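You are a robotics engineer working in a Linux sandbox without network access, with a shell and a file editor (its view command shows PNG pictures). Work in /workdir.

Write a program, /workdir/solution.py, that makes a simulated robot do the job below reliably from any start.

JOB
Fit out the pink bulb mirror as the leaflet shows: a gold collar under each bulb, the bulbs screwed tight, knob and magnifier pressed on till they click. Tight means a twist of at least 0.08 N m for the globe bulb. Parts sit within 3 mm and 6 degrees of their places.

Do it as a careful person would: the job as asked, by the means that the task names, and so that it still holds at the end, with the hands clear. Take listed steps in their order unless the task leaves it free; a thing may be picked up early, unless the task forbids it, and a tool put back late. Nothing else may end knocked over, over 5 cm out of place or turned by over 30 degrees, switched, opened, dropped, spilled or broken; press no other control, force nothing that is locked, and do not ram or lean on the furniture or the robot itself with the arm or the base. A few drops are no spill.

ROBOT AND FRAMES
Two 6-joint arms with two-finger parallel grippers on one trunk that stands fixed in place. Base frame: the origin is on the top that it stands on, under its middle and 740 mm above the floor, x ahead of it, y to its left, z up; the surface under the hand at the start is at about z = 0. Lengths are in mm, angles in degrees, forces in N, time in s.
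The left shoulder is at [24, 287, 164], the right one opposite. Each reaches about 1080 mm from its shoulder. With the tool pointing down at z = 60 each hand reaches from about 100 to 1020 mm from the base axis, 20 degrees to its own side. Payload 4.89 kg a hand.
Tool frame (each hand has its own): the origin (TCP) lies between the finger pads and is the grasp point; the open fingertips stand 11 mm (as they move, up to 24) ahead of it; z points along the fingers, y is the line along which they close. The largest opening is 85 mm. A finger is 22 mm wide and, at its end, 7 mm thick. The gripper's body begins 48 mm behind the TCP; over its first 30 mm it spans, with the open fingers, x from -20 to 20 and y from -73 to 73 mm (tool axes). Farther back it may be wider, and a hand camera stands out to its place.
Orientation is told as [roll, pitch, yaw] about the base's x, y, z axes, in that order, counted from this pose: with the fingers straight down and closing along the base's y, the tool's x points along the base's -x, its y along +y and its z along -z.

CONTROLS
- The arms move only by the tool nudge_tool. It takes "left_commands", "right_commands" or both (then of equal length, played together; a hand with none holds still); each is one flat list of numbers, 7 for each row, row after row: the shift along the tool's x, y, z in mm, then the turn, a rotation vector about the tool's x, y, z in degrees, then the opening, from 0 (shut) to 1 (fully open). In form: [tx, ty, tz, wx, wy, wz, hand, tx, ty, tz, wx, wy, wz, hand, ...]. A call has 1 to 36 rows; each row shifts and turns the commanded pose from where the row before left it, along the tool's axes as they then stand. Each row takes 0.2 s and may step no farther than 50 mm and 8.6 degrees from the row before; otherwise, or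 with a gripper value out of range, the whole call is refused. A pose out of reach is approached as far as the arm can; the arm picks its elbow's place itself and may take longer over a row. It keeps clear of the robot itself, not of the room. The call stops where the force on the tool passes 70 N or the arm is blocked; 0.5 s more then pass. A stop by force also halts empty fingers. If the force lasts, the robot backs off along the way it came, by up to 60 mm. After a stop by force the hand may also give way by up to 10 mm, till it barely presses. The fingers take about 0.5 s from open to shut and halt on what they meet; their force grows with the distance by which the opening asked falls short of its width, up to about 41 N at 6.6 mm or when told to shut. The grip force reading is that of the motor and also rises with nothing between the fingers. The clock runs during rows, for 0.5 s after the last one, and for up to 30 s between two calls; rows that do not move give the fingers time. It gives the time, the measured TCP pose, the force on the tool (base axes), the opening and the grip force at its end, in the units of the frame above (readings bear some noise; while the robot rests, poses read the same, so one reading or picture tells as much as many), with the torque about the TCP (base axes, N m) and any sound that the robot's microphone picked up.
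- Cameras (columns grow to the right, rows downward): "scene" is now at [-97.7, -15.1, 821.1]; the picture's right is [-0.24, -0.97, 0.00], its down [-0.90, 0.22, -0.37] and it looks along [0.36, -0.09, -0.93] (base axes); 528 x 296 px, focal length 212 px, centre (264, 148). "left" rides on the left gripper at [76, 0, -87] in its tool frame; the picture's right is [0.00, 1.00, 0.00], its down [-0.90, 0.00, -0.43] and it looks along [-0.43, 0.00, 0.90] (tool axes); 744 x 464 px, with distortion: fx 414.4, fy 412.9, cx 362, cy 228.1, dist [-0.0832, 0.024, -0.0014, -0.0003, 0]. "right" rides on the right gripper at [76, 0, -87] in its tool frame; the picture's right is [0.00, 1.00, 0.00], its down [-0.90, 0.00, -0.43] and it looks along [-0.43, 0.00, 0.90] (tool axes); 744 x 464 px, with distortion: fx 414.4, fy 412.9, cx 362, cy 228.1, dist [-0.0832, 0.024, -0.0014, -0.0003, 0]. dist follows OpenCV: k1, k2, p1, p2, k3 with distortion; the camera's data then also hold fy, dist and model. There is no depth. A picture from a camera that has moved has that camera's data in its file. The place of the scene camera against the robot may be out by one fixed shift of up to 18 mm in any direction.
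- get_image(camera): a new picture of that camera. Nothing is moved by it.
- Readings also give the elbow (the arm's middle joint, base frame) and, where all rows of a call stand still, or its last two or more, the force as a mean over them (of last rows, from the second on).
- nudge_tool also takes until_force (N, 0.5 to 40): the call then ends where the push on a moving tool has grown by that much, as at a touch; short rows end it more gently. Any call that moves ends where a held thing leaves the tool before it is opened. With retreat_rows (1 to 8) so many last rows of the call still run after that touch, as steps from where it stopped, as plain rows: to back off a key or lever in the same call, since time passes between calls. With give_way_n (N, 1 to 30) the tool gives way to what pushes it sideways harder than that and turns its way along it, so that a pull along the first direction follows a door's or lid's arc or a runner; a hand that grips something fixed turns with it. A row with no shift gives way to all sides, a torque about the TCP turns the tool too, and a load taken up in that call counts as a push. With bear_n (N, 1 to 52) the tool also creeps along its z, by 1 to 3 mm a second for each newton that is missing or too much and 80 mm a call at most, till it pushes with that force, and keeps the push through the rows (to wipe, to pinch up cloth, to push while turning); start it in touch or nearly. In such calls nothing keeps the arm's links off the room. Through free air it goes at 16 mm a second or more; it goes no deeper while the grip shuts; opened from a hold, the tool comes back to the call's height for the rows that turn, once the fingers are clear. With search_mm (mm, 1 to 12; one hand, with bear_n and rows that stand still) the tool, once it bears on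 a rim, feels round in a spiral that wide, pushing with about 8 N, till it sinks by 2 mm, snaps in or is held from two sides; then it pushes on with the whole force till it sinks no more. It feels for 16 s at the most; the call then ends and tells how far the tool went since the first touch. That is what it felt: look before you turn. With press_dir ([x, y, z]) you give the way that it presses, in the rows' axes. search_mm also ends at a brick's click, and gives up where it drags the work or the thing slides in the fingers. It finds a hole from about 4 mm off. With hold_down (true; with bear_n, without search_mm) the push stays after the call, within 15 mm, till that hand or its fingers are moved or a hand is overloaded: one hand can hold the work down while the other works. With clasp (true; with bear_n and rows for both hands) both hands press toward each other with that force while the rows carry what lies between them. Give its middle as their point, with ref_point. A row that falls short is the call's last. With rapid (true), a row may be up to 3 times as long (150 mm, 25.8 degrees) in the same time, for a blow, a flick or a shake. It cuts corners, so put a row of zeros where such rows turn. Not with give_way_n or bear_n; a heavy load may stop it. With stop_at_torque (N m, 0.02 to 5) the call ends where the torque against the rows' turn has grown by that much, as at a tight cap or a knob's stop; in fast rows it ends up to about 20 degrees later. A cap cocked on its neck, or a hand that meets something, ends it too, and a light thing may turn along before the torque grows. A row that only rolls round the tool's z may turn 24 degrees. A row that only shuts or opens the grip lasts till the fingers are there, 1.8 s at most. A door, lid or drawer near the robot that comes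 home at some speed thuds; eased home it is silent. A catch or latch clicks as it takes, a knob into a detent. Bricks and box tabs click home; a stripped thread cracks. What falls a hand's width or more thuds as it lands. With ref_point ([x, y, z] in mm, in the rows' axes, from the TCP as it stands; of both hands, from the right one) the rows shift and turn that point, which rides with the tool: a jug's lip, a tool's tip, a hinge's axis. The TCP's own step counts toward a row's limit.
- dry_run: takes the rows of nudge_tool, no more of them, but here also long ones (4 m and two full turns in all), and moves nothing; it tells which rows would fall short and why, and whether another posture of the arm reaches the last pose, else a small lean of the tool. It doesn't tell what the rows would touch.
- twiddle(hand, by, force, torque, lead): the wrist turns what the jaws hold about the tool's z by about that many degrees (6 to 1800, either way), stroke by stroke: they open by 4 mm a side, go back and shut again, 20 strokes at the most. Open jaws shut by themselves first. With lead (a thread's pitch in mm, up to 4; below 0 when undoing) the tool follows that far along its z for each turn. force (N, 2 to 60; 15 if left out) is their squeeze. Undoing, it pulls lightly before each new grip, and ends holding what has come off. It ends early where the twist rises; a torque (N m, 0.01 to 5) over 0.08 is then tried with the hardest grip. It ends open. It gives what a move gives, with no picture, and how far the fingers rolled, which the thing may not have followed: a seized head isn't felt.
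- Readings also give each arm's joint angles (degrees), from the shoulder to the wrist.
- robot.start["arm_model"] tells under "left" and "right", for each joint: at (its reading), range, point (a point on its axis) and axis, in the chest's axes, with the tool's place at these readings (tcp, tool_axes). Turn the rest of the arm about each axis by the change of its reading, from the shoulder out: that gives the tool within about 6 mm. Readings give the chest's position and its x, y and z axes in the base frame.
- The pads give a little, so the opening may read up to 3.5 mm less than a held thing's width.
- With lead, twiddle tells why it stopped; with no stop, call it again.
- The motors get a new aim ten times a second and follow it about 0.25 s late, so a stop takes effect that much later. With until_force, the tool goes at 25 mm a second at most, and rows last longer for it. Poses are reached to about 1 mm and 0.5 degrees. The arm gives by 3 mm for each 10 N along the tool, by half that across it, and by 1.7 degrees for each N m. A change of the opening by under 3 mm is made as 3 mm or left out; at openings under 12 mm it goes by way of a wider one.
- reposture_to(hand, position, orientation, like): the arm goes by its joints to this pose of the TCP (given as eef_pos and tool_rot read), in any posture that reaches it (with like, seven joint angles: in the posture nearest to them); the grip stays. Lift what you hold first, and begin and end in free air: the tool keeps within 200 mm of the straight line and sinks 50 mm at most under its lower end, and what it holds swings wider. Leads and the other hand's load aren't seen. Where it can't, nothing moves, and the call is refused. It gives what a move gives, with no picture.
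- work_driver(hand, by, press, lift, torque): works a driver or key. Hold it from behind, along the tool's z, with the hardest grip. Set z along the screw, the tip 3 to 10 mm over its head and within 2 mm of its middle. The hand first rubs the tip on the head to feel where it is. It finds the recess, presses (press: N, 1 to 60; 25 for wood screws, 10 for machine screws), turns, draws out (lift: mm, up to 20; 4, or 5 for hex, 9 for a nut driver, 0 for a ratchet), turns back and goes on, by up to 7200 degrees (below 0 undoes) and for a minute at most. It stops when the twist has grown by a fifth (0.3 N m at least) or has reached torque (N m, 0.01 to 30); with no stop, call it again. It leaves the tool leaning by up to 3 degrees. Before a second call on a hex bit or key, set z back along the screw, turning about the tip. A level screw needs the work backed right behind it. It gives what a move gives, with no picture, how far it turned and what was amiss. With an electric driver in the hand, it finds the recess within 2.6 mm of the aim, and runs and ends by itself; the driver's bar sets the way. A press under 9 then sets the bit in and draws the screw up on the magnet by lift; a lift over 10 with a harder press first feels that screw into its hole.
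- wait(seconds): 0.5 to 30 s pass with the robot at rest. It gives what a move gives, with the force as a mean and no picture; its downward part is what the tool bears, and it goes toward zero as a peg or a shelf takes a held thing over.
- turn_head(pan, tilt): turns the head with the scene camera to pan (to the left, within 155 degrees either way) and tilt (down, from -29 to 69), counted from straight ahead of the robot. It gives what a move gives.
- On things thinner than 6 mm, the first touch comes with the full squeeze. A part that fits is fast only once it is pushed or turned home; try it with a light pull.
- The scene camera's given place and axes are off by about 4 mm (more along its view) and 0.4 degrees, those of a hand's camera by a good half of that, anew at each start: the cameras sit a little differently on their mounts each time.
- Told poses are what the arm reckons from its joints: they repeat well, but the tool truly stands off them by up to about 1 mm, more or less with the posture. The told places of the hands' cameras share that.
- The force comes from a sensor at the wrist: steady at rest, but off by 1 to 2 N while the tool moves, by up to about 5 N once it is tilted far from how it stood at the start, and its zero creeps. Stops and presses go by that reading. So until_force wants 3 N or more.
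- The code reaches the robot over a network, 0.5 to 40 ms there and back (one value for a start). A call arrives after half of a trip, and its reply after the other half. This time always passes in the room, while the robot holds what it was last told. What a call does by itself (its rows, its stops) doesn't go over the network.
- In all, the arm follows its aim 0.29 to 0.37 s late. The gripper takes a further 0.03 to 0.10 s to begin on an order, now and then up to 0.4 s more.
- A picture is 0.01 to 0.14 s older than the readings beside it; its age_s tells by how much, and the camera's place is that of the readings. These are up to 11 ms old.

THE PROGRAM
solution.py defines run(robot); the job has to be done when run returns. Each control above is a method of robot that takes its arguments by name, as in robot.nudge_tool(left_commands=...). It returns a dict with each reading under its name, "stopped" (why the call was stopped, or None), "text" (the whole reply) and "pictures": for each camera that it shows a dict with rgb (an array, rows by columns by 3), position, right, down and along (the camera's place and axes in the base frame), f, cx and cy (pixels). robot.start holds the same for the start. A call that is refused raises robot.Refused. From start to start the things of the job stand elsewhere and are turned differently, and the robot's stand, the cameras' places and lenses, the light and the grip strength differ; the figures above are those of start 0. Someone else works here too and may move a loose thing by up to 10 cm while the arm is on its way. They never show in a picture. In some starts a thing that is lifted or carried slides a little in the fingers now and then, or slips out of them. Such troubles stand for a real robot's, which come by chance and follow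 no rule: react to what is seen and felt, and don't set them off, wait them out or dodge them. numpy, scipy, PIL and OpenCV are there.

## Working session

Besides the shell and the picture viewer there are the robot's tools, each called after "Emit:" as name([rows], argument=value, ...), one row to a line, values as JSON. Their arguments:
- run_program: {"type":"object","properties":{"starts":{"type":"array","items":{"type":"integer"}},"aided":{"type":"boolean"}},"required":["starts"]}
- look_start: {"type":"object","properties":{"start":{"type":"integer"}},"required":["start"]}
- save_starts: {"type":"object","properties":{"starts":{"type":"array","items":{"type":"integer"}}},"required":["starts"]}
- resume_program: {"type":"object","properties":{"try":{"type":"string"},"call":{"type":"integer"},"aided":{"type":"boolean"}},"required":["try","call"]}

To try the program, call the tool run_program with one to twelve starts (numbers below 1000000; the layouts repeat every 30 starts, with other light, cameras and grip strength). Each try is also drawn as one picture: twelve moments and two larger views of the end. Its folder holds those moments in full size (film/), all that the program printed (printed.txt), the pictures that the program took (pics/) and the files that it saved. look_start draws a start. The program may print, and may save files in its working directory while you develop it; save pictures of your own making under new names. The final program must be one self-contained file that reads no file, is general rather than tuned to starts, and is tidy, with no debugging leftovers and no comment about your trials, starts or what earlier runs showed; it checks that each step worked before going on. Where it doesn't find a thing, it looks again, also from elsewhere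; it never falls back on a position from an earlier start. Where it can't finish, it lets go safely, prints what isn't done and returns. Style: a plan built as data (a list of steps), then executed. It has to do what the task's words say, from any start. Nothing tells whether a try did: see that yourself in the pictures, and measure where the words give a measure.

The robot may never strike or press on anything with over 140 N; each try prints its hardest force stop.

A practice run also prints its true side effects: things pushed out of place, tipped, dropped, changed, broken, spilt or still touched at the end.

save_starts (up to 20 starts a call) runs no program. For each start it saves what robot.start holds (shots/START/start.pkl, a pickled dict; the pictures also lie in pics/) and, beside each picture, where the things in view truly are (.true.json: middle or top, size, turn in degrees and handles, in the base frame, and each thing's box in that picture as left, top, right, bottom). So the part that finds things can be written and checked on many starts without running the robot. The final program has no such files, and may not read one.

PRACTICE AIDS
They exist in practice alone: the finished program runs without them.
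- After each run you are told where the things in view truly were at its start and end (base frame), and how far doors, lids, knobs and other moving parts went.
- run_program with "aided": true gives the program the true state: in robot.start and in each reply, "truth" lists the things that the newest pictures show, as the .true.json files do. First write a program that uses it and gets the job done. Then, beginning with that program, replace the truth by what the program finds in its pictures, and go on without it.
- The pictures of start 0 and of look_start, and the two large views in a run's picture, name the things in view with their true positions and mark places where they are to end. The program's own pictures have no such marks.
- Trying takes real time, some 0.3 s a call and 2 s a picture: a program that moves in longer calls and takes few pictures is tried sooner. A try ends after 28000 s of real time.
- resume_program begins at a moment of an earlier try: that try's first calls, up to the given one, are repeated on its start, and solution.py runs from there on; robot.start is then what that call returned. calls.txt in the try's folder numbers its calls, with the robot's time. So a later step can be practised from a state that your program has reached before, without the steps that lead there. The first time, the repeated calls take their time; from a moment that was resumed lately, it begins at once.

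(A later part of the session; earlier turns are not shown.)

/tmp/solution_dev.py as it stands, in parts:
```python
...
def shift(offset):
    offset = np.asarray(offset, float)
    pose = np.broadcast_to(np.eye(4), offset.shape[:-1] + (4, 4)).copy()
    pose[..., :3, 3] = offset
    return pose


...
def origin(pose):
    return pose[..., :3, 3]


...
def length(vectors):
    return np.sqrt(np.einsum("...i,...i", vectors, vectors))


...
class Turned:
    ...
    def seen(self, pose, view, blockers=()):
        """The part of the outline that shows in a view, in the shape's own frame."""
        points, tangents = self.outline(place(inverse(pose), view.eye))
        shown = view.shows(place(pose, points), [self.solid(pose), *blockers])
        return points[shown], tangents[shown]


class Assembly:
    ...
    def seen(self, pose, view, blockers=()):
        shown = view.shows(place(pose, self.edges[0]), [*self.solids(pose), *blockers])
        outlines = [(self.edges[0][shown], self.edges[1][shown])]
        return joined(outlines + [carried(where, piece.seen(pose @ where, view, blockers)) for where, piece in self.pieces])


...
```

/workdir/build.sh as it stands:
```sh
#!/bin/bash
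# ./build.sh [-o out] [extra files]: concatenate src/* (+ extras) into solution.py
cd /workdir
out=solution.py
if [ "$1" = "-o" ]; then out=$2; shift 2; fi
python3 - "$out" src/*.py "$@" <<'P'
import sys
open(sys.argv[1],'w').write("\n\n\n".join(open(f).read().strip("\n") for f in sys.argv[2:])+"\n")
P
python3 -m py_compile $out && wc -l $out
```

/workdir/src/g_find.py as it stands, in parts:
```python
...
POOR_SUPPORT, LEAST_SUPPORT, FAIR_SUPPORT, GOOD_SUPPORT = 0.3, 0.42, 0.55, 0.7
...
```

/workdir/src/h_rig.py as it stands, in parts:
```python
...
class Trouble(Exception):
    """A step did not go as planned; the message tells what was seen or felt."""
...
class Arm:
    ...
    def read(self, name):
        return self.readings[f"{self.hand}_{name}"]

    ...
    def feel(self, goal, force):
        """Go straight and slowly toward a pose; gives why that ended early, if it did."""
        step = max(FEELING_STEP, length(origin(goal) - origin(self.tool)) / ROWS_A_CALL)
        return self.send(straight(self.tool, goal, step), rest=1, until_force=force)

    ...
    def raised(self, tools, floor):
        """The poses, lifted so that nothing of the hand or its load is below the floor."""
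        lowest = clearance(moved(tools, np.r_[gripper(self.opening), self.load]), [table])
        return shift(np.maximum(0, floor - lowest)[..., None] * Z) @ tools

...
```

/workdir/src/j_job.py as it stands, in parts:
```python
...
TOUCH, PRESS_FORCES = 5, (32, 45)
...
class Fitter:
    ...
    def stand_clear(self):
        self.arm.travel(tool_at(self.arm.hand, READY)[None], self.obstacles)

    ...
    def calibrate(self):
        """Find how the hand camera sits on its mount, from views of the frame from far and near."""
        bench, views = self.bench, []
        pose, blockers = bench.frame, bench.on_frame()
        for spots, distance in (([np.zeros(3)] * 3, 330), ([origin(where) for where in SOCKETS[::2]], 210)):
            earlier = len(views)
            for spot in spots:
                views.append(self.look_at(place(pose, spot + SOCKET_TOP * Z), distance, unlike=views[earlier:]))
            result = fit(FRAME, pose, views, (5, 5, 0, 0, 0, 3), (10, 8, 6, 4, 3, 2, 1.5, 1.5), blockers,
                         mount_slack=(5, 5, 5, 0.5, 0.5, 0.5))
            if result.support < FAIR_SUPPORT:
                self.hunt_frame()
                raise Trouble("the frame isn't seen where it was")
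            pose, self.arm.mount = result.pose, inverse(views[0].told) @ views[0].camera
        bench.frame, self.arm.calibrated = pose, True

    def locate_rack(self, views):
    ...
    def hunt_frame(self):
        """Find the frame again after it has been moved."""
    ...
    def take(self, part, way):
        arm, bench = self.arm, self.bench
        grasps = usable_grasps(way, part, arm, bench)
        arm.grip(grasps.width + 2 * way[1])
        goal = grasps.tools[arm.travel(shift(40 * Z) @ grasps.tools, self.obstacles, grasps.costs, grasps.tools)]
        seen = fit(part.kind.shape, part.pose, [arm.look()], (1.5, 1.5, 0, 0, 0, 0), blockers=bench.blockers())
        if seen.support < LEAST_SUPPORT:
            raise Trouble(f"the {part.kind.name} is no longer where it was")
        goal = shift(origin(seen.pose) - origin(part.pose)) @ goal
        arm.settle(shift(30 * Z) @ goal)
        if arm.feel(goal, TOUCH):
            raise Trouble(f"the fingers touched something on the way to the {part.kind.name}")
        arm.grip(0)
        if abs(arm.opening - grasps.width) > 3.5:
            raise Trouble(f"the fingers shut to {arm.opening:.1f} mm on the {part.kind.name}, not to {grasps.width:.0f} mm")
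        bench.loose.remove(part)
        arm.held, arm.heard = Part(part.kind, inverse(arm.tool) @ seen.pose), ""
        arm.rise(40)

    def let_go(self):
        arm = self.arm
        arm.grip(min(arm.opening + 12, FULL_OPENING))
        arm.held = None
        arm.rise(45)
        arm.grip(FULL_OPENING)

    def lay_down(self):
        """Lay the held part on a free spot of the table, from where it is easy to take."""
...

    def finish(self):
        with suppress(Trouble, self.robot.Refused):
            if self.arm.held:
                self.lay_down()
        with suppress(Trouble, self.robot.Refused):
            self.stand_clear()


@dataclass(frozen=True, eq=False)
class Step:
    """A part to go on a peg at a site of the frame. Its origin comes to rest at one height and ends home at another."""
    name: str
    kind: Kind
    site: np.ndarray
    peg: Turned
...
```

```bash
cd /workdir; cat src/e_shape.py src/f_kit.py src/g_find.py
```

```text
# ------------------------------------------------------------------------------------------------
# Shapes, and fitting them to pictures. An outline is a pair: points, and the tangents there.
# ------------------------------------------------------------------------------------------------

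EDGE_SCATTER, VIEW_SLACK = 1.5, 0.5


def joined(outlines):
    return tuple(np.concatenate(column) for column in zip(*outlines))


def carried(pose, outline):
    return place(pose, outline[0]), rotate(pose, outline[1])


def hoop(radius, height, spacing=2.5):
    ring = circle(max(8, int(2 * np.pi * radius / spacing)))
    return radius * ring + height * Z, np.cross(Z, ring)


def line(start, end, spacing):
    way = np.subtract(end, start, dtype=float)
    count = max(1, int(round(length(way) / spacing)))
    return start + (np.arange(count)[:, None] + 0.5) / count * way, np.tile(unit(way), (count, 1))


def oblong(low, high, height, spacing):
    corners = np.array([(low[0], low[1], height), (high[0], low[1], height),
                        (high[0], high[1], height), (low[0], high[1], height)], float)
    return joined(line(start, end, spacing) for start, end in zip(corners, np.roll(corners, -1, 0)))


class Turned:
    """A solid of revolution about z: a closed profile of (radius, height), with a ball at the origin if given."""
    GRAIN, MARGIN = 0.25, 8

    def __init__(self, profile, rims, flanks, ball=0.0):
        self.profile, self.ball = np.array(profile, float), ball
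        self.rims = [hoop(*self.profile[index]) for index in rims]
        self.flanks = [self.profile[index:index + 2] for index in flanks]
        self.radius, self.top = np.maximum(self.profile.max(0), ball)
        self.spheres = np.r_[[(*point, 0) for corner in self.profile for point in hoop(*corner, 9)[0]], [(0, 0, 0, ball)]]
        self.high = np.array([self.radius, self.top]) + self.MARGIN
        self.low = np.array([-self.high[0], min(self.profile[:, 1].min(), -ball) - self.MARGIN])
        inside = np.zeros(self.cells(self.high)[::-1] + 1, np.uint8)
        for side in (1, -1):
            cv2.fillPoly(inside, [self.cells(self.profile * (side, 1))], 1)
        if ball:
            cv2.circle(inside, self.cells(np.zeros(2)), int(ball / self.GRAIN), 1, -1)
        gaps = [cv2.distanceTransform(mask, cv2.DIST_L2, cv2.DIST_MASK_PRECISE) for mask in (1 - inside, inside)]
        self.gaps = (gaps[0] - np.maximum(gaps[1] - 1, 0)) * self.GRAIN

    def cells(self, points):
        return ((points - self.low) / self.GRAIN).round().astype(np.int32)

    def solid(self, pose):
        back = inverse(pose)

        def distance(points):
            local = place(back, points)
            flat = np.stack([length(local[..., :2]), local[..., 2]], -1)
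            near = np.clip(flat, self.low, self.high)
            cells = self.cells(near)
            return self.gaps[cells[..., 1], cells[..., 0]] + length(flat - near)
        return distance

    def outline(self, eye):
        """The rims, and the contours that the flanks and the ball have from this eye."""
        outlines = list(self.rims)
        out, aside = unit(eye * (1, 1, 0)), unit(np.cross(Z, eye))
        for (r0, z0), (r1, z1) in self.flanks:
            cosine = (r0 + (r1 - r0) / (z1 - z0) * (eye[2] - z0)) / max(length(eye[:2]), 1e-6)
            for sine in np.sqrt(1 - cosine ** 2) * np.array([1, -1]) if abs(cosine) < 0.98 else ():
                spoke = cosine * out + sine * aside
                outlines.append(line(r0 * spoke + z0 * Z, r1 * spoke + z1 * Z, 1.5))
        if self.ball:
            share = self.ball / length(eye)
            outlines.append(carried(turn_onto(Z, unit(eye)), hoop(self.ball * np.sqrt(1 - share ** 2), self.ball * share)))
        return joined(outlines)

    def seen(self, pose, view, blockers=()):
        """The part of the outline that shows in a view, in the shape's own frame."""
        points, tangents = self.outline(place(inverse(pose), view.eye))
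        shown = view.shows(place(pose, points), [self.solid(pose), *blockers])
        return points[shown], tangents[shown]


class Assembly:
    """A thing of blocks with turned pieces on them; its sketch is a sparse outline to search for."""

    def __init__(self, edges, blocks, pieces=(), sketch=None):
        self.edges, self.blocks, self.pieces, self.sketch = edges, blocks, pieces, sketch

    def solids(self, pose):
        return ([box(pose @ where, low, high) for where, low, high in self.blocks]
                + [piece.solid(pose @ where) for where, piece in self.pieces])

    def seen(self, pose, view, blockers=()):
        shown = view.shows(place(pose, self.edges[0]), [*self.solids(pose), *blockers])
        outlines = [(self.edges[0][shown], self.edges[1][shown])]
        return joined(outlines + [carried(where, piece.seen(pose @ where, view, blockers)) for where, piece in self.pieces])


@dataclass
class Fit:
    """A fitted pose, with the share and the number of the outline's points that lie on edges."""
    pose: np.ndarray
    support: float
    points: float


def nudged(pose, change, axes=np.eye(4)):
    """The pose shifted along, and turned about, axes through its own origin."""
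    return (shift(origin(pose) + rotate(axes, change[:3])) @ turn(rotate(axes, change[3:]))
            @ shift(-origin(pose)) @ pose)


def fit(shape, pose, views, slack, reaches=(5, 3, 2, 1.5), blockers=(), axes=np.eye(4), mount_slack=None):
    """Move a shape till its outline lies on the views' edges.

    slack tells by how much the pose may be off, along and about the axes. With mount_slack, the
    camera's place on its mount is fitted too. Each picture as a whole may be off by a pixel or so.
    """
    slack = np.r_[slack, np.zeros(6) if mount_slack is None else mount_slack, np.full(2 * len(views), VIEW_SLACK)]
    steps = np.eye(len(slack))[slack > 0]
    stiffness = np.diag((EDGE_SCATTER / slack[slack > 0]) ** 2)
    mounts = [inverse(view.told) @ view.camera for view in views]

    def posed(change):
        if mount_slack is not None:
            for view, mount in zip(views, mounts):
                view.remount(mount @ nudged(np.eye(4), change[6:12]))
        return nudged(pose, change[:6], axes)

    def pixels_of(outlines, change):
        now = posed(change)
        return [view.project(place(now, outline[0])) + slip
                for view, outline, slip in zip(views, outlines, change[12:].reshape(-1, 2))]

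    change = np.zeros(len(slack))
    for reach in reaches:
        now = posed(change)
        outlines = [shape.seen(now, view, blockers) for view in views]
        pixels = pixels_of(outlines, change)
        normals = [view.normals(*carried(now, outline))[1] for view, outline in zip(views, outlines)]
        offsets, clearness = joined(view.nearest_edges(*pair, reach) for view, *pair in zip(views, pixels, normals))
        if len(offsets) < 20:
            return Fit(now, 0.0, 0.0)
        pixels, normals = np.concatenate(pixels), np.concatenate(normals)
        rates = np.array([((np.concatenate(pixels_of(outlines, change + 0.01 * step)) - pixels) * normals).sum(1) / 0.01
                          for step in steps]).T
        misses = offsets
        for _ in range(4):
            weighted = rates.T * clearness / (1 + (misses / (0.4 * reach)) ** 2) ** 2
            amounts = np.linalg.solve(weighted @ rates + stiffness, weighted @ offsets - stiffness @ steps @ change)
            misses = offsets - rates @ amounts
        change += amounts @ steps
    matched = clearness * (np.abs(misses) < 1)
    return Fit(posed(change), matched.mean(), matched.sum())


def rank(outline, poses, views, spread):
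    """For each pose, how well the outline meets edges in the views, give or take so many pixels."""
    scores = np.zeros(len(poses))
    for view in views:
        maps = view.edge_maps(spread)
        for chunk in np.array_split(np.arange(len(poses)), len(poses) // 2000 + 1):
            pixels, normals = view.normals(*carried(poses[chunk], outline))
            bins = np.round(np.arctan2(normals[..., 1], normals[..., 0]) * EDGE_BINS / np.pi).astype(int) % EDGE_BINS
            cells = np.clip(pixels.round().astype(int), 0, np.array(maps.shape[:0:-1]) - 1)
            scores[chunk] += maps[bins, cells[..., 1], cells[..., 0]].sum(1)
    return scores


def hunt(shape, guess, views, spans, blockers=()):
    """Search the table for a big thing, so far (along x, along y, turned) from the guess."""
    poses = guess[None]
    for step in (9, 3):
        x, y, yaw = grid(*(np.arange(-span, span + 1e-3, size) for span, size in zip(spans, (step, step, 0.4 * step))))
        poses = (shift(np.c_[x, y, 0 * x])[:, None] @ poses @ turn(Z, yaw)[:, None]).reshape(-1, 4, 4)
        scores = rank(shape.sketch, poses, views, spread=step // 2 + 1)
        poses, spans = poses[np.argsort(-scores)[:40]], (6, 6, 2.4)
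    return fit(shape, poses[0], views, (5, 5, 0, 0, 0, 3), blockers=blockers)

# ------------------------------------------------------------------------------------------------
# The kit's measures
# ------------------------------------------------------------------------------------------------

FRAME_TOP, SOCKET_TOP, RACK_TOP = 28.0, 52.0, 30.0
SOCKETS = [shift((u, v, 0)) for u, v in ((0, 102), (118, 60), (-118, 60), (118, -45), (-118, -45))]
SHAFT, STUD = shift((62, -104, 0)), shift((-55, -102, 0))
GLOBE, BULB_TIP = 22.5, 55.5
RACK_HOLES = [shift((57.8 * place_in_row, 0, 0)) for place_in_row in range(-2, 3)]
BULB_LYING, LEAFLET_LEAN = turn(Y, 71.8), turn(Y, 28.6)

SOCKET_SHAPE = Turned([(13, 28), (13, 50.3), (11.6, 52), (8.8, 52), (7.3, 50.3), (7.3, 28)], (0, 1, 4), (0,))
SHAFT_SHAPE = Turned([(7, 28), (7, 31), (3, 31), (3, 42.8), (2, 44), (0, 44), (0, 28)], (1,), (2,))
STUD_SHAPE = Turned([(9, 28), (9, 31), (5, 31), (5, 37.8), (4, 39), (0, 39), (0, 28)], (1,), (2,))
GLOBE_SHAPE = Turned([(0, 0)], (), (), GLOBE)
GLASS_EDGE = oblong((-83.3, -65.3), (83.3, 68.9), 29.5, 4)
FRAME = Assembly(
    GLASS_EDGE, [(np.eye(4), (-150, -135, 0), (150, 135, FRAME_TOP))],
    [(where, SOCKET_SHAPE) for where in SOCKETS] + [(SHAFT, SHAFT_SHAPE), (STUD, STUD_SHAPE)],
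    sketch=joined([oblong((-149, -134), (149, 134), FRAME_TOP, 35), oblong((-83.3, -65.3), (83.3, 68.9), 29.5, 30)]
                  + [carried(where, hoop(7.3, 50.3, 6)) for where in SOCKETS]))
RACK = Assembly(
    joined([oblong((-142, -28), (142, 28), RACK_TOP, 5)] + [carried(hole, hoop(7.6, RACK_TOP)) for hole in RACK_HOLES]),
    [(np.eye(4), (-142, -28, 0), (142, 28, RACK_TOP))],
    sketch=joined([oblong((-142, -28), (142, 28), RACK_TOP, 25)]
                  + [carried(hole, hoop(7.6, RACK_TOP, 6)) for hole in RACK_HOLES]))
LEAFLET = Assembly(
    carried(LEAFLET_LEAN @ turn(Y, -90), oblong((0, -210), (302, 210), 0, 8)),
    [(LEAFLET_LEAN, (0, -210, 0), (5, 210, 302)), (np.eye(4), (0, -210, 0), (193, 210, 3))],
    sketch=carried(LEAFLET_LEAN @ turn(Y, -90), oblong((0, -210), (302, 210), 0, 22)))


def is_gold(colours):
    return np.percentile(colours[:, 1] / (colours[:, 2] + 5), 75) > 1.15


def is_slate(colours):
    red, _, blue = np.median(colours, 0)
    return red < 1.05 * blue and red < 200 and colours.sum(1).std() < 0.16 * colours.sum(1).mean()


def is_white(colours):
    middle = np.median(colours, 0)
    return middle.mean() > 135 and middle.max() < 1.4 * middle.min() and colours.mean(1).std() < 55


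@dataclass(frozen=True, eq=False)
class Kind:
    """A kind of loose part. rim is its plainest circle (radius, height); skin, points that show its colour."""
    name: str
    count: int
    shape: Turned
    rim: tuple
    skin: np.ndarray
    has_colour: Callable


COLLAR = Kind("collar", 5, Turned([(13.6, 0), (22, 0), (22, 9.6), (18, 14), (13.6, 14)], (1, 2, 3, 4), (1,)),
              (22, 8), np.r_[hoop(15.8, 14)[0], hoop(20, 11.9)[0]], is_gold)
KNOB = Kind("knob", 1, Turned([(0, 0), (14, 0.5), (14, 17.3), (12.5, 19), (0, 19)], (1, 2, 3), (1,)),
            (13.7, 17), np.r_[hoop(4, 19)[0], hoop(9, 19)[0]], is_slate)
MAGNIFIER = Kind("magnifier", 1, Turned([(0, 0), (26, 0), (26, 12.7), (25, 14), (23, 14), (0, 14)], (1, 2, 4), (1,)),
                 (25.5, 12), hoop(24.3, 14)[0], is_white)
BULB = Kind("bulb", 5, Turned([(0, -BULB_TIP), (2.5, -BULB_TIP), (6.9, -51), (6.9, -33), (9.5, -33), (10.7, -26.5),
                               (17.6, -14), (0, 0)], (4,), (1, 2, 4, 5), GLOBE),
            (GLOBE, 0), np.r_[hoop(8, 21.2)[0], hoop(15, 17)[0]], is_white)
KINDS = (COLLAR, KNOB, MAGNIFIER, BULB)


@dataclass(eq=False)
class Part:
    """A part at a pose, and how well the pictures bear that out."""
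    kind: Kind
    pose: np.ndarray
    support: float = 1.0

    @property
    def middle(self):
        return place(self.pose, self.kind.rim[1] * Z)

    @property
    def solid(self):
        return self.kind.shape.solid(self.pose)
# ------------------------------------------------------------------------------------------------
# Finding loose parts
# ------------------------------------------------------------------------------------------------

LEAST_VOTE = 0.36
POOR_SUPPORT, LEAST_SUPPORT, FAIR_SUPPORT, GOOD_SUPPORT = 0.3, 0.42, 0.55, 0.7


def directions(step):
    """Unit vectors spread evenly over the sphere, about so many degrees apart."""
    index = np.arange(int(41253 / step ** 2)) + 0.5
    up, around = 1 - 2 * index / len(index), index * np.pi * (3 - np.sqrt(5))
    return np.c_[np.sqrt(1 - up ** 2) * np.cos(around), np.sqrt(1 - up ** 2) * np.sin(around), up]


def globe_centre(centre, eye, views):
    """Where along the sight line through centre the views agree best on a globe."""
    centres = eye + (centre - eye) * ((np.arange(GLOBE, 100, 2.0) - eye[2]) / (centre[2] - eye[2]))[:, None]
    scores = -0.02 * np.abs(centres[:, 2] - GLOBE)
    for view in views:
        facing = turn_onto(Z, unit(view.eye - centre))
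        ring, tangents = carried(facing, hoop(GLOBE, 0, 4))
        points = (centres[:, None] + ring).reshape(-1, 3)
        offsets, clearness = view.nearest_edges(*view.normals(points, np.tile(tangents, (len(centres), 1))), 3)
        scores += ((clearness * np.exp(-0.3 * offsets ** 2) - 0.3) * view.shows(points)).reshape(len(centres), -1).sum(1)
    return centres[scores.argmax()]


def cap_direction(centre, views, caps, likeliest):
    """Of the directions, the one along which a neck and a cap of the globe's tint stand out of it."""
    stations, radii = np.array([(24, 12), (28, 10.4), (32, 9.6), (36, 7), (40, 7), (44, 7), (48, 7), (51, 7)]).T
    spine = centre + stations[:, None] * caps[:, None]
    scores = -np.minimum(angle_between(caps, likeliest) / 20, 1)
    for view in views:
        sight = unit(spine - view.eye)
        aside = unit(np.cross(caps[:, None], sight))
        contrasts = [length(np.subtract(*(sample(view.rgb, view.project(spine + side * (radii + off)[:, None] * aside))
                                          for off in (-3, 3)))) for side in (1, -1)]
        contrast = np.minimum(*contrasts)
        tint = length(np.subtract(*(unit(sample(view.rgb, view.project(points))) for points in (spine, centre))))
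        shown = view.shows(spine) & (length(np.cross(centre - spine, sight)) > GLOBE + 1)
        scores += ((contrast / (contrast + 30) / (1 + (tint / 0.13) ** 4) - 0.4) * shown).sum(1)
    return caps[scores.argmax()]


def fit_bulb(centre, views, blockers):
    caps = directions(4)
    caps = caps[(centre[2] + BULB_TIP * caps[:, 2] > 0) & (caps[:, 2] < 0.7)]
    pose = shift(centre) @ turn_onto(-Z, cap_direction(centre, views, caps, -Z))
    return fit(BULB.shape, pose, views, (6, 6, 6, 8, 8, 8), blockers=blockers)


def has_colour(kind, pose, view, blockers):
    if kind is BULB:
        pose = shift(origin(pose)) @ turn_onto(Z, unit(view.eye - origin(pose)))
    skin = place(pose, kind.skin)
    shown = view.colours(skin)
    return len(shown) > 0.5 * len(skin) and kind.has_colour(shown) and view.shows(skin, blockers).mean() > 0.5


def is_borne(kind, pose, supports):
    """Whether the table, or else one of the supports, is near enough to hold a part up there."""
    lowest, reach = (GLOBE + 4, GLOBE + 18) if kind is BULB else (3, 3)
    return origin(pose)[2] < lowest or any(distance(origin(pose)) < reach for distance in supports)


def find_parts(views, supports, blockers, kinds=KINDS, near=None):
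    """The parts that the views show, best first; with near (a point and a distance), only those there."""
    found = []
    for kind in kinds:
        bases = (GLOBE, 35, 50, 65) if kind is BULB else (0, FRAME_TOP)
        circles = [(vote, centre, view) for view, base in product(views, bases)
                   for vote, centre in view.circles(kind.rim[0], base + kind.rim[1], LEAST_VOTE)]
        for _, centre, view in sorted(circles, key=lambda circle: -circle[0]):
            pose = shift(centre - kind.rim[1] * Z)
            elsewhere = near is not None and length((centre - near[0])[:2]) > near[1]
            known = any(part.kind is kind and part.support > FAIR_SUPPORT
                        and length(np.cross(part.middle - view.eye, unit(centre - view.eye))) < 16 for part in found)
            if elsewhere or known or not is_borne(kind, pose, supports) or not has_colour(kind, pose, view, blockers):
                continue
            seeing = [other for other in views if other.covers(centre, 20)]
            if kind is BULB:
                result = fit_bulb(globe_centre(centre, view.eye, seeing), seeing, blockers)
            else:
                result = fit(kind.shape, pose, seeing, (4, 4, 0.3, 0, 0, 0), blockers=blockers)
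            if result.support > LEAST_SUPPORT and is_borne(kind, result.pose, supports):
                found.append(Part(kind, result.pose, result.support))
    kept = []
    for part in sorted(found, key=lambda part: -part.support):
        if all(length((part.middle - other.middle)[:2]) > 28 for other in kept):
            kept.append(part)
    return kept


def around(pose, spread, axes=np.eye(4)):
    """Poses up to so far along and about the axes from this one, the nearest first."""
    changes = np.stack(grid(*(np.unique(np.array([-1, -0.5, 0, 0.5, 1]) * most) for most in spread)), -1)
    return [nudged(pose, change, axes) for change in changes[np.argsort(length(changes), kind="stable")]]


def refit(shape, starts, views, slack, blockers=(), axes=np.eye(4)):
    """Fit a shape from one start after another till a fit is good; of the others, those near the first start are preferred."""
    def merit(result):
        change = inverse(starts[0]) @ result.pose
        return result.support - 0.015 * length(origin(change)) - 0.005 * length(turn_vector(change))

    results = []
    for start in starts:
        results.append(fit(shape, start, views, slack, (7, 4, 2.5, 1.5), blockers, axes))
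        if merit(results[-1]) > GOOD_SUPPORT:
            break
    return max(results, key=merit)


def fit_held(part, view):
    """Where a part, thought to be at its pose in the tool's frame, truly sits between the fingers."""
    starts = around(view.tool @ part.pose, (12, 0, 10, 0, 0, 0), view.tool)
    slack = (2, 1.5, 2, 0.2, 2, 0.2)
    if part.kind is BULB:
        caps, likeliest = directions(3), -axis_of(starts[0])
        caps = caps[angle_between(caps, likeliest) < 40]
        starts = around(starts[0], (0, 0, 0, 5, 5, 0), starts[0])[:5] + [
            levelled(start, -cap_direction(origin(start), [view], caps, likeliest), origin(start)) for start in starts] + starts[1:]
        slack = (2, 1.5, 2, 4, 4, 4)
    result = refit(part.kind.shape, starts, [view], slack, axes=view.tool)
    return Part(part.kind, inverse(view.tool) @ result.pose, result.support)
```

```bash
cd /workdir; cat src/a_geo.py src/b_arm.py src/c_view.py
```

```text
"""Fit out the pink bulb mirror: collars, dimmer knob, magnifier and bulbs, in the leaflet's order.

One arm works at a time while the other is stowed. Everything is found with the hand cameras, by
fitting the parts' known shapes to the edges in the pictures. Lengths are in mm, angles in degrees.
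"""
from contextlib import suppress
from dataclasses import dataclass
from functools import cached_property, partial
from itertools import product
from typing import Callable

import cv2
import numpy as np
from scipy.spatial.transform import Rotation

# ------------------------------------------------------------------------------------------------
# Poses: 4 x 4 matrices, singly or in stacks
# ------------------------------------------------------------------------------------------------

X, Y, Z = np.eye(3)
DOWN = np.diag([-1.0, 1, -1, 1])
MIRRORED = np.diag([1.0, -1, 1, 1])


def shift(offset):
    offset = np.asarray(offset, float)
    pose = np.broadcast_to(np.eye(4), offset.shape[:-1] + (4, 4)).copy()
    pose[..., :3, 3] = offset
    return pose


def turn(axis, angle=1.0):
    vector = np.asarray(angle, float)[..., None] * axis
    pose = shift(np.zeros(vector.shape))
    matrices = Rotation.from_rotvec(vector.reshape(-1, 3), degrees=True).as_matrix()
    pose[..., :3, :3] = matrices.reshape(vector.shape + (3,))
    return pose


def turn_vector(pose):
    return Rotation.from_matrix(pose[..., :3, :3]).as_rotvec(degrees=True)


def turn_onto(source, target):
    """The least turn that takes one unit vector onto another."""
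    axis = np.cross(source, target)
    if length(axis) < 1e-9:
        axis = square_to(source)
    return turn(unit(axis), angle_between(source, target))


def levelled(pose, axis, spot):
    """The pose brought to a spot, with its z turned onto an axis by the least turn."""
    return shift(spot) @ turn_onto(axis_of(pose), axis) @ shift(-origin(pose)) @ pose


def inverse(pose):
    return np.linalg.inv(pose)


def origin(pose):
    return pose[..., :3, 3]


def axis_of(pose):
    return pose[..., :3, 2]


def rotate(pose, vectors):
    return np.asarray(vectors, float) @ np.swapaxes(pose[..., :3, :3], -1, -2)


def place(pose, points):
    points = np.asarray(points, float)
    return rotate(pose, points) + (origin(pose)[..., None, :] if points.ndim > 1 else origin(pose))


def length(vectors):
    return np.sqrt(np.einsum("...i,...i", vectors, vectors))


def unit(vectors):
    vectors = np.asarray(vectors, float)
    return vectors / np.maximum(length(vectors), 1e-9)[..., None]


def square_to(vector):
    return unit(np.cross(vector, X if abs(vector[0]) < 0.9 else Y))


def angle_between(first, second):
    return np.degrees(np.arccos(np.clip(np.einsum("...i,...i", first, second), -1, 1)))


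def wrapped(angle):
    return (angle + 180) % 360 - 180


def circle(count):
    angles = np.linspace(0, 2 * np.pi, count, endpoint=False)
    return np.stack([np.cos(angles), np.sin(angles), 0 * angles], -1)


def grid(*values):
    """Every combination of the values, as one flat array for each of them."""
    return [column.ravel().astype(float) for column in np.meshgrid(*values, indexing="ij")]


def straight(start, goal, step):
    """Poses along the straight way from start (left out) to goal."""
    way, twist = origin(goal) - origin(start), turn_vector(inverse(start) @ goal)
    count = max(1, int(np.ceil(max(length(way) / step, length(twist) / 8))))
    shares = np.arange(1, count + 1) / count
    return shift(shares[:, None] * way) @ start @ turn(twist, shares)


# ------------------------------------------------------------------------------------------------
# Obstacles: each gives the distance of points from it, below zero inside
# ------------------------------------------------------------------------------------------------

def box(pose, low, high):
    back, middle, half = inverse(pose), np.add(high, low) / 2, np.subtract(high, low) / 2

    def distance(points):
        beyond = np.abs(place(back, points) - middle) - half
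        return length(np.maximum(beyond, 0)) + np.minimum(beyond.max(-1), 0)
    return distance


def drum(pose, radius, bottom, top):
    back = inverse(pose)

    def distance(points):
        local = place(back, points)
        out = length(local[..., :2]) - radius
        over = np.abs(local[..., 2] - (top + bottom) / 2) - (top - bottom) / 2
        return np.hypot(np.maximum(out, 0), np.maximum(over, 0)) + np.minimum(np.maximum(out, over), 0)
    return distance


def rod(start, end, radius):
    start, way = np.asarray(start, float), np.subtract(end, start)

    def distance(points):
        share = np.clip((points - start) @ way / max(way @ way, 1e-9), 0, 1)
        return length(points - start - share[..., None] * way) - radius
    return distance


def table(points):
    return points[..., 2]


def beads(start, end, radius, spacing=None):
    """A row of spheres (x, y, z, radius) from start to end."""
    count = int(np.ceil(length(np.subtract(end, start)) / (spacing or radius))) + 1
    return np.c_[np.linspace(start, end, count), np.full(count, radius)]


def moved(pose, spheres):
    centres = place(pose, spheres[:, :3])
    return np.concatenate([centres, np.broadcast_to(spheres[:, 3:], centres.shape[:-1] + (1,))], -1)


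def clearance(spheres, obstacles):
    """The least gap between each set of spheres and the obstacles."""
    gaps = np.full(spheres.shape[:-2], np.inf)
    for distance in obstacles:
        gaps = np.minimum(gaps, (distance(spheres[..., :3]) - spheres[..., 3]).min(-1))
    return gaps


# ------------------------------------------------------------------------------------------------
# The robot's body. The left arm is the mirror image of the right one.
# ------------------------------------------------------------------------------------------------

SHOULDER = np.array([60, -420, 163.9])
UPPER_ARM, FOREARM, WRIST_ASIDE, WRIST_AHEAD, TOOL_REACH = 425, 392, 134, 100, 242
JOINT_LOW = np.array([-168, -92, 6, -62, 18, -173])
JOINT_HIGH = np.array([168, 108, 163, 268, 162, 173])
STOWED = np.array([-160, -10, 90, 80, 90, 0.0])
READY = np.array([15, -22, 108, 86, 90, 0.0])
FULL_OPENING = 85.0
CAMERA = np.array([76, 0, -87.0])
CAMERA_LEAN = 25.3
CAMERA_SIGHT = rotate(turn(Y, -CAMERA_LEAN), Z)
OTHER = {"left": "right", "right": "left"}

LINKS = [
    beads((0, 0, -150), (0, 0, 20), 64),
    np.r_[beads((0, 38, 0), (0, 158, 0), 60), beads((0, 138, 50), (0, 138, 400), 52)],
    np.r_[beads((0, 27, 0), (0, 147, 0), 56), beads((0, 7, 50), (0, 7, 390), 40)],
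    np.r_[beads((0, -13, 0), (0, 127, 0), 41), beads((-20, 134, 0), (80, 134, 0), 41)],
    beads((0, 0, 20), (0, 0, -110), 41),
]
GRIPPER_BODY = np.array([(0, 0, -128, 40), (0, 0, -104, 40), (0, 0, -84, 30), (-44, 0, -103, 28),
                         (82, 0, -98, 22), (55, 0, -108, 13), (0, 48, -70, 27), (0, -48, -70, 27)], float)
HEAD_POLE = [drum(np.eye(4), 48, 0, 88), box(np.eye(4), (-115, -24, 80), (80, 24, 110)),
             rod((-10, 0, 100), (-150, 0, 760), 24), rod((-150, 0, 840), (-90, 0, 840), 90)]


def upright(yaw, pitch=0.0):
    """The tool pointing down, pitched and then turned about the vertical."""
    return turn(Z, yaw) @ turn(Y, pitch) @ DOWN


def fingertip(opening):
    """How far the fingertips stand ahead of the TCP: they advance as they shut."""
    return min(24.2, np.sqrt(57.15 ** 2 - (opening / 2 - 4.9) ** 2) - 32.4)


def finger(opening):
    """Spheres over the surface of the finger on the tool's +y side."""
    side, tip = opening / 2, fingertip(opening)
    rows = [beads((x, side + y, tip), (x, side + y, tip - 36), 0, 6) for x in (-11, 0, 11) for y in (0, 7.5)]
    for x in (-7, 7):
        rows += [beads((x, side + 10, tip - 7), (x, side + 17, tip - 36), 0, 6),
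                 beads((x, side + 10, tip - 42), (x, side + 25, tip - 51), 8),
                 beads((x, side + 26, tip - 59), (x, 61, -84), 8)]
    return np.concatenate(rows)


def gripper(opening):
    """Spheres that make up the gripper, in the tool's frame."""
    one = finger(opening)
    return np.r_[one, one * (1, -1, 1, 1), GRIPPER_BODY + (0, 0, 0, 3)]


def as_right(hand, pose):
    return pose if hand == "right" else MIRRORED @ pose @ MIRRORED


def chain(joints):
    """The poses of the right arm's links, and last of its tool."""
    q = np.moveaxis(np.asarray(joints, float), -1, 0)
    poses = [shift(SHOULDER) @ turn(Z, q[0])]
    for step in (turn(Y, q[1]), shift(UPPER_ARM * Z) @ turn(Y, q[2]), shift(FOREARM * Z) @ turn(Y, -q[3]),
                 shift((WRIST_AHEAD, WRIST_ASIDE, 0)) @ turn(X, 90 - q[4]),
                 shift(-TOOL_REACH * Z) @ DOWN @ turn(Z, q[5])):
        poses.append(poses[-1] @ step)
    return poses


def tool_at(hand, joints):
    return as_right(hand, chain(joints)[-1])


def joints_for(hand, tools):
    """Joint angles for a stack of tool poses, elbow up; NaN where a pose is out of reach."""
    tools = as_right(hand, tools)
    along = axis_of(tools)
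    wrist = origin(tools) - TOOL_REACH * along - SHOULDER
    radius = length(wrist[:, :2])
    with np.errstate(invalid="ignore", divide="ignore"):
        pan = np.arctan2(wrist[:, 1], wrist[:, 0]) - np.arcsin(WRIST_ASIDE / radius)
        ahead = np.stack([np.cos(pan), np.sin(pan), 0 * pan], -1)
        aside = np.cross(Z, ahead)
        link = unit(np.cross(along, aside))
        inner = wrist - WRIST_AHEAD * link
        out, up = (inner * ahead).sum(1), inner[:, 2]
        elbow = np.arccos((out ** 2 + up ** 2 - UPPER_ARM ** 2 - FOREARM ** 2) / (2 * UPPER_ARM * FOREARM))
        lift = np.arctan2(out, up) - np.arctan2(FOREARM * np.sin(elbow), UPPER_ARM + FOREARM * np.cos(elbow))
        dip = np.arctan2(-link[:, 2], (link * ahead).sum(1))
        swing = np.arccos((along * aside).sum(1))
        roll = np.arctan2((link * tools[:, :3, 1]).sum(1), -(link * tools[:, :3, 0]).sum(1))
        joints = np.degrees(np.stack([pan, lift, elbow, lift + elbow - dip, swing, roll], -1))
    joints[np.isnan(joints).any(1) | (radius < WRIST_ASIDE + 15)] = np.nan
    return joints


def joint_room(joints):
    """How far the joints are from the ends of their ranges, with a degree counted as 3 mm."""
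    return 3 * np.minimum(joints - JOINT_LOW, JOINT_HIGH - joints).min(1)


def link_spheres(hand, joints):
    spheres = np.concatenate([moved(pose, link) for pose, link in zip(chain(joints), LINKS)], -2)
    return spheres if hand == "right" else spheres * (1, -1, 1, 1)


def self_clearance(joints):
    """The gap between the outer end of an arm and its own inner links."""
    poses = chain(joints)
    links = [moved(pose, link) for pose, link in zip(poses, LINKS)]
    body = moved(poses[-1], np.r_[GRIPPER_BODY, [(0, 35, -10, 30), (0, -35, -10, 30)]])
    gaps = []
    for outer, inner in ((links[3:] + [body], links[:2]), ([links[4], body], links[2:3])):
        first, second = np.concatenate(outer, -2)[:, :, None], np.concatenate(inner, -2)[:, None]
        gaps.append((length(first[..., :3] - second[..., :3]) - first[..., 3] - second[..., 3]).min((1, 2)))
    return np.minimum(*gaps)


def robot_around(hand):
    """What the working arm has to keep clear of on the robot: the head's pole and the other arm's base."""
    base = shift(SHOULDER * (1, 1 if hand == "left" else -1, 0))
    return [drum(base, 76, 0, 25), drum(base, 64, 0, 245)] + HEAD_POLE


# ------------------------------------------------------------------------------------------------
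# Pictures
# ------------------------------------------------------------------------------------------------

FAINT_EDGE = 4.0
EDGE_BINS = 8
SIGHT_STEPS = np.cumsum(np.linspace(0.7, 12, 40))
CHART_HEIGHT, CHART_STEP = 15.0, 1.25
CHART_LOW, CHART_HIGH = np.array([-120, -640]), np.array([760, 640])


def sample(image, pixels):
    """The image's values at pixels (column, row) of any shape; zero outside."""
    flat = pixels.reshape(-1, 2).astype(np.float32)
    padded = np.r_[flat, np.zeros((64 - len(flat) % 64, 2), np.float32)].reshape(-1, 64, 2)
    values = cv2.remap(image, padded, None, cv2.INTER_LINEAR).reshape((-1,) + image.shape[2:])
    return values[:len(flat)].reshape(pixels.shape[:-1] + image.shape[2:])


def slopes(image):
    return cv2.Sobel(image, -1, 1, 0, scale=1 / 8), cv2.Sobel(image, -1, 0, 1, scale=1 / 8)


def edge_field(image):
    """For each pixel, a complex number: twice the edge's normal angle, and its clearness from 0 to 1."""
    across, down = slopes(image)
    field = (across ** 2 - down ** 2).sum(-1) + 2j * (across * down).sum(-1)
    return field / (np.abs(field) + FAINT_EDGE ** 2)


class View:
    """One picture of a hand camera, with the tool's pose and opening at that moment."""

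    def __init__(self, picture, tool, opening, mount):
        self.tool = tool
        self.rgb = cv2.GaussianBlur(picture["rgb"].astype(np.float32), (0, 0), 0.7)
        self.slopes = slopes(self.rgb)
        self.focus = np.array([picture["f"], picture["fy"]])
        self.centre = np.array([picture["cx"], picture["cy"]])
        self.distortion = np.asarray(picture["dist"], float)
        self.told = shift(picture["position"])
        self.told[:3, :3] = Rotation.from_matrix(np.c_[picture["right"], picture["down"], picture["along"]]).as_matrix()
        self.remount(mount)
        self.clear = self.beside_fingers(opening)

    def remount(self, mount):
        """Allow for how the camera truly sits against its told place."""
        self.camera = self.told @ mount
        self.eye = origin(self.camera)

    def project(self, points):
        local = (points - self.eye) @ self.camera[:3, :3]
        depth = np.maximum(local[..., 2], 1)
        x, y = np.clip(local[..., 0] / depth, -1.5, 1.5), np.clip(local[..., 1] / depth, -1.5, 1.5)
        k1, k2, p1, p2, k3 = self.distortion
        square = x * x + y * y
        swell = 1 + square * (k1 + square * (k2 + square * k3)) + 2 * (p1 * y + p2 * x)
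        return np.stack([x * swell + p2 * square, y * swell + p1 * square], -1) * self.focus + self.centre

    def beside_fingers(self, opening):
        """A mask of the pixels that the fingers don't cover."""
        mask = np.zeros(self.rgb.shape[:2], np.uint8)
        mask[3:-3, 3:-3] = 1
        one = finger(opening)
        bulge = np.r_[np.eye(3), -np.eye(3)]
        for spheres in (one, one * (1, -1, 1, 1)):
            for group in (spheres[spheres[:, 2] > fingertip(opening) - 44], spheres[spheres[:, 3] > 0]):
                points = group[:, None, :3] + (group[:, None, 3:] + 2.5) * bulge
                pixels = self.project(place(self.tool, points.reshape(-1, 3)))
                cv2.fillConvexPoly(mask, cv2.convexHull(pixels.round().astype(np.int32)), 0)
        return mask

    def covers(self, point, margin=0):
        pixel = self.project(point)
        return bool((pixel > -margin).all() and (pixel < np.array(self.clear.shape[::-1]) + margin).all())

    def shows(self, points, blockers=()):
        """Which points are in the picture with no finger or blocker in front of them."""
        shown = sample(self.clear, self.project(points)) > 0
        if len(blockers) and shown.any():
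            middle = points[shown].mean(0)
            sight = middle + SIGHT_STEPS[:, None] * unit(self.eye - middle)
            width = length(points[shown] - middle).max() + 5
            rays = points[shown, None] + SIGHT_STEPS[:, None] * unit(self.eye - points[shown])[:, None]
            gaps = [distance(rays).min(-1) for distance in blockers if distance(sight).min() < width]
            shown[shown] = np.min(gaps + [np.zeros(len(rays))], 0) > -0.3
        return shown

    def colours(self, points, blockers=()):
        return sample(self.rgb, self.project(points[self.shows(points, blockers)]))

    def normals(self, points, tangents):
        """Where points of an outline are in the picture, and the directions across it there."""
        pixels = self.project(points)
        along = unit(self.project(points + 0.3 * tangents) - pixels)
        return pixels, np.stack([along[..., 1], -along[..., 0]], -1)

    def strength(self, pixels, normals):
        """How steeply the colour changes along the normals, less its change at right angles to them."""
        across, down = (sample(slope, pixels) for slope in self.slopes)
        x, y = normals[..., :1], normals[..., 1:]
        return np.maximum(length(across * x + down * y) - 0.7 * length(across * y - down * x), 0)

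    def nearest_edges(self, pixels, normals, reach):
        """For each pixel, how far along its normal the likeliest edge is, and how clear that is."""
        offsets = np.arange(-reach - 1, reach + 1.01, 0.5)
        strength = self.strength(pixels[:, None] + offsets[:, None] * normals[:, None], normals[:, None])
        before, at, after = strength[:, :-2], strength[:, 1:-1], strength[:, 2:]
        clearness = np.where((at > before) & (at >= after), at ** 2 / (at ** 2 + FAINT_EDGE ** 2), 0)
        merit = clearness * at ** 0.3 * np.exp(-0.7 * (offsets[1:-1] / reach) ** 2)
        best = np.arange(len(pixels)), merit.argmax(1)
        between = 0.25 * (after - before)[best] / np.maximum((2 * at - before - after)[best], 1e-6)
        return offsets[1:-1][best[1]] + np.clip(between, -0.25, 0.25), clearness[best]

    def steepness(self, points):
        """The steepest change of colour within a few pixels of each point; infinite where it doesn't show."""
        steepest = cv2.dilate(np.hypot(*(length(slope) for slope in self.slopes)), np.ones((7, 7), np.uint8))
        return np.where(self.shows(points), sample(steepest, self.project(points)), np.inf)

    def edge_maps(self, spread):
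        """For each direction, how much likelier than chance an edge is within so many pixels."""
        field = edge_field(self.rgb)
        maps = []
        for angle in np.arange(EDGE_BINS) * 2 * np.pi / EDGE_BINS:
            agreeing = np.clip(3 * (field * np.exp(-1j * angle)).real - 2, 0, 1).astype(np.float32)
            disc = cv2.getStructuringElement(cv2.MORPH_ELLIPSE, (2 * spread + 1,) * 2)
            maps.append((cv2.dilate(cv2.blur(agreeing, (2, 2)), disc) - 0.4) * self.clear)
        return np.array(maps, np.float32)

    @cached_property
    def chart(self):
        """The edges of the picture as seen from straight above: the lowest corner, and the edge field."""
        reach = 1.15 * (self.eye[2] - CHART_HEIGHT)
        low, high = np.maximum(self.eye[:2] - reach, CHART_LOW), np.minimum(self.eye[:2] + reach, CHART_HIGH)
        y, x = np.meshgrid(*(np.arange(low[i], high[i], CHART_STEP) for i in (1, 0)), indexing="ij")
        pixels = self.project(np.stack([x, y, np.full(x.shape, CHART_HEIGHT)], -1))
        clear = cv2.erode(sample(self.clear, pixels), np.ones((3, 3), np.uint8))
        return low, edge_field(sample(self.rgb, pixels)) * clear

    def circles(self, radius, height, least):
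        """Level circles of this radius at this height that show at least so clearly: (clearness, centre)."""
        low, field = self.chart
        scale = (self.eye[2] - CHART_HEIGHT) / max(self.eye[2] - height, 60)
        size = radius * scale / CHART_STEP
        y, x = np.mgrid[-int(size) - 3:int(size) + 4, -int(size) - 3:int(size) + 4]
        ring = np.exp(-0.5 * (np.hypot(x, y) - size) ** 2 + 2j * np.arctan2(y, x))
        ring /= np.abs(ring).sum()
        votes = cv2.filter2D(np.float32(field.real), -1, ring.real) + cv2.filter2D(np.float32(field.imag), -1, ring.imag)
        rows, columns = np.nonzero((votes >= least) & (votes == cv2.dilate(votes, np.ones((15, 15), np.uint8))))
        charted = np.c_[low + np.c_[columns, rows] * CHART_STEP, np.full(len(rows), CHART_HEIGHT)]
        return list(zip(votes[rows, columns], self.eye + (charted - self.eye) / scale))
```

```bash
cd /workdir; cat dev/log.py; cat dev/lg.sh; cat dev/st.py; ls runs | tail -15
```

```text
import pickle as _pk, time as _tm, sys as _sys, builtins as _bi, traceback as _tb
_L=open('log.txt','w',buffering=1); _st=dict(clock=0,n=0,truth=[],calls=0)
def _log(*a): _bi.print('[%4d %6.1f p%d]'%(_st['calls'],_st['clock'],_st['n']),*a,file=_L)
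def print(*a): _log('PRINT',*a); _bi.print('[%.0f]'%_st['clock'],*a)
np.set_printoptions(precision=1,suppress=True,linewidth=200)
class _R:
    def __init__(s,r): s.r=r; s.start=r.start; s.Refused=r.Refused
    def __getattr__(s,n):
        f=getattr(s.r,n)
        def g(**k):
            o=f(**k); _st['calls']+=1
            if isinstance(o,dict):
                _st['clock']=o.get('clock',_st['clock']) or _st['clock']
                if n=='get_image': _st['truth']=o.get('truth',[])
                h='left' if 'left_commands' in k or k.get('hand')=='left' else 'right'
                extra={a:b for a,b in o.items() if not a.startswith(('left','right','chest','head','clock','text','stopped','pictures','truth','arm_model','stops so far','every row'))}
                if n=='dry_run':
                    if h+' hand would fall short' in o: _log('   dry',str(o[h+' hand would fall short'])[:170])
                elif n!='get_image' and (o.get('stopped') or extra or len(k)>1):
                    _log('  ',n,h,{a:b for a,b in k.items() if 'commands' not in a and a not in('press_dir','hand')},o[h+'_eef_pos'],'F',o[h+'_contact_force'],'op',o[h+'_opening'],(o.get('stopped') or '')[:50],extra or '')
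            return o
        return g
def _look(self):
    p=dict(self.robot.get_image(camera=self.hand)['pictures'][self.hand]); v=View(p,self.tool,self.opening,self.mount)
    _st['n']+=1; v.n=_st['n']; p['rgb']=cv2.imencode('.png',p['rgb'])[1]
    _pk.dump(dict(tag='',hand=self.hand,tool=self.tool,opening=self.opening,picture=p,truth=_st['truth'],mount=self.mount,held=self.held and (self.held.kind.name,self.held.pose),bench=_dump()),open('v%03d.pkl'%v.n,'wb'))
    return v
Arm.look=_look
def _dump():
    b=_st['f'].bench
    return dict(frame=b.frame,rack=b.rack,leaflet=b.leaflet,loose=[(p.kind.name,p.pose,p.support) for p in b.loose],mounted={s.name:h for s,h in b.mounted.items()},clutter=b.clutter)
_N={'collar':'bulb collar','knob':'dimmer knob','magnifier':'round magnifier','bulb':'globe bulb'}
def _err(kind,pose):
    c=place(pose,(0,0,{'bulb':-16.5,'knob':9.7}.get(kind.name,7)))
    ts=[t for t in _st['truth'] if t['name']==_N[kind.name]]
    if not ts: return ''
    t=min(ts,key=lambda t:length(c-t['centre'])); return 'err %s tilt %.0f/%s'%(c-t['centre'],angle_between(axis_of(pose),Z),t.get('tilt'))
def _s(x):
    if isinstance(x,Part): return '%s@%s/%.2f'%(x.kind.name,x.middle.round(),x.support)
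    if isinstance(x,(Step,Kind)): return x.name
    if isinstance(x,(tuple,list)): return '('+' '.join(_s(y) for y in x)+')'
    if isinstance(x,View): return 'v%d'%x.n
    if callable(x): return getattr(x,'__name__','f')
    return str(x)
def _wrap(cls,name,after=None):
    f=getattr(cls,name)
    def g(self,*a,**k):
        t=_tm.process_time(); _log(name,*[_s(x) for x in a])
        r=f(self,*a,**k)
        if r is not None or after: _log(' ->',name,_s(r) if r is not None else '',after(self,r,*a) if after else '','cpu %.1f'%(_tm.process_time()-t))
        return r
    g.__name__=name; setattr(cls,name,g)
_wrap(Fitter,'use'); _wrap(Fitter,'make_room',lambda s,r:'%s -> %s'%(origin(s.bench.first_frame),origin(s.bench.frame))); _wrap(Fitter,'take',lambda s,r,*a:'op %.1f axis %s'%(s.arm.opening,axis_of(s.arm.held.pose)*10)); _wrap(Fitter,'lay_down'); _wrap(Fitter,'set_on'); _wrap(Fitter,'choose'); _wrap(Fitter,'back_off'); _wrap(Fitter,'hunt_frame')
_wrap(Fitter,'inspect',lambda s,r,*a:_err(r.kind,r.pose) if r else 'GONE')
for _n in('get_bearings','survey'): _wrap(Fitter,_n,lambda s,r:_s(s.bench.loose)+' rack %s leaflet %s'%(s.bench.rack is not None and origin(s.bench.rack),origin(s.bench.leaflet)))
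_wrap(Fitter,'calibrate',lambda s,r:'%s %s'%(origin(s.arm.mount),turn_vector(s.arm.mount)))
_wrap(Fitter,'confirm',lambda s,r,st,*a:'h %.1f %s'%(s.bench.mounted[st],_err(st.kind,s.bench.on_site(st,s.bench.mounted[st]))))
_tr=Arm.travel
def _travel(self,goals,obstacles,costs=0,onward=None):
    try: return _tr(self,goals,obstacles,costs,onward)
    except Unreachable:
        if np.isfinite(costs).any():
            _st['u']=_st.get('u',0)+1; _log('   unreachable u%d'%_st['u'])
            _pk.dump(dict(hand=self.hand,tool=self.tool,opening=self.opening,mount=self.mount,held=self.held and (self.held.kind.name,self.held.pose),bench=_dump(),goals=goals,costs=costs),open('u%03d.pkl'%_st['u'],'wb'))
        raise
Arm.travel=_travel
_refit=refit
def refit(shape,pose,views,*a,**k):
    r=_refit(shape,pose,views,*a,**k); _log('     refit','FRAME' if shape is FRAME else 'part',origin(r.pose)-origin(pose[0]),'s %.2f n %d'%(r.support,r.points)); return r
_fh=fit_held
def fit_held(part,view):
    r=_fh(part,view); _log('   held',origin(r.pose),'moved',origin(r.pose)-origin(part.pose),'%.1f deg'%angle_between(axis_of(r.pose),axis_of(part.pose)),'s %.2f'%r.support,_err(r.kind,view.tool@r.pose)); return r
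_init=Fitter.__init__
def _i(self,robot): _init(self,robot); _st['f']=self
Fitter.__init__=_i
_run=run
def run(robot):
    t=_tm.time()
    try: _run(_R(robot))
    except Exception: _log(_tb.format_exc()); _bi.print('CRASH',_tb.format_exc()[-300:])
    _log('END real %.0f cpu %.0f'%(_tm.time()-t,_tm.process_time()))
#!/bin/bash
# lg.sh run pattern before after
cut -c1-${W:-200} runs/$1/log.txt | grep -v -E "^.{18,22}choose|refit FRAME.* s 0.[6-9]|refit part.* s 0.[6-9]|use (left|right)" | grep -m${M:-1} -B${3:-10} -A${4:-3} -E "$2"
"""rebuild a Fitter from a vNNN.pkl"""
from ds import *
class Dummy:
    start={}
    class Refused(Exception): pass
    def dry_run(s,**k): return {}
def setpose(arm,tool,opening):
    h=arm.hand
    ypr=S.Rotation.from_matrix((tool@S.inverse(S.DOWN))[:3,:3]).as_euler('ZYX',degrees=True)
    j=S.joints_for(h,tool[None])[0]
    arm.readings={h+'_tool_rot':ypr[::-1],h+'_eef_pos':tool[:3,3].copy(),h+'_opening':opening,h+'_joint angles':np.insert(j,2,0)}
def state(run,n):
    e=pickle.load(open(f'/workdir/runs/{run}/v{n:03d}.pkl','rb'))
    f=S.Fitter(Dummy()); f.arm=f.arms[e['hand']]; b=f.bench; d=e['bench']
    K={k.name:k for k in S.KINDS}
    b.frame=b.first_frame=d['frame']; b.rack=d['rack']; b.leaflet=d['leaflet']; b.clutter=d['clutter']
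    b.loose=[S.Part(K[a],p,s) for a,p,s in d['loose']]
    b.mounted={s:d['mounted'][s.name] for s in S.PLAN if s.name in d['mounted']}
    setpose(f.arm,e['tool'],e['opening']); f.arm.mount=e['mount']
    if e['held']: f.arm.held=S.Part(K[e['held'][0]],e['held'][1])
    return f,e
018_start6
018_start7
018_start8
018_start9
019_start18
019_start19
019_start20
019_start21
019_start22
019_start24
019_start25
019_start26
019_start27
019_start28
019_start29
```

```bash
cd /workdir; python3 - <<'P'
import re
p='src/j_job.py'; s=open(p).read()
old=s[s.index("    def finish(self):"):s.index("@dataclass(frozen=True, eq=False)\nclass Step")]
new='''    def finish(self):
        """Let go of what is still held, on a free spot or else right below the hand, and get clear."""
        arm = self.arm
        with suppress(Trouble, self.robot.Refused):
            if arm.held:
                self.lay_down()
        with suppress(Trouble, self.robot.Refused):
            if arm.held:
                arm.feel(arm.raised(shift(-origin(arm.tool)[2] * Z) @ arm.tool, 0), TOUCH)
                self.let_go()
            self.stand_clear()


'''
s=s.replace(old,new)
s=s.replace('''        if seen.support < LEAST_SUPPORT:
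            raise Trouble(f"the {part.kind.name} is no longer where it was")''','''        if seen.support < LEAST_SUPPORT:
            raise Trouble(f"the {part.kind.name} isn't seen where it was")''')
s=s.replace('''        if result.support < FAIR_SUPPORT:
            self.hunt_frame()
            raise Trouble("the frame isn't seen where it was")
        bench.frame = result.pose

    def survey''','''        if result.support < (FAIR_SUPPORT if length(origin(result.pose) - origin(bench.frame)) > 3 else LEAST_SUPPORT):
            self.hunt_frame()
            raise Trouble("the frame isn't seen where it was")
        bench.frame = result.pose

    def survey''')
open(p,'w').write(s)
P
./build.sh dev/log.py
```

```text
1779 solution.py
```

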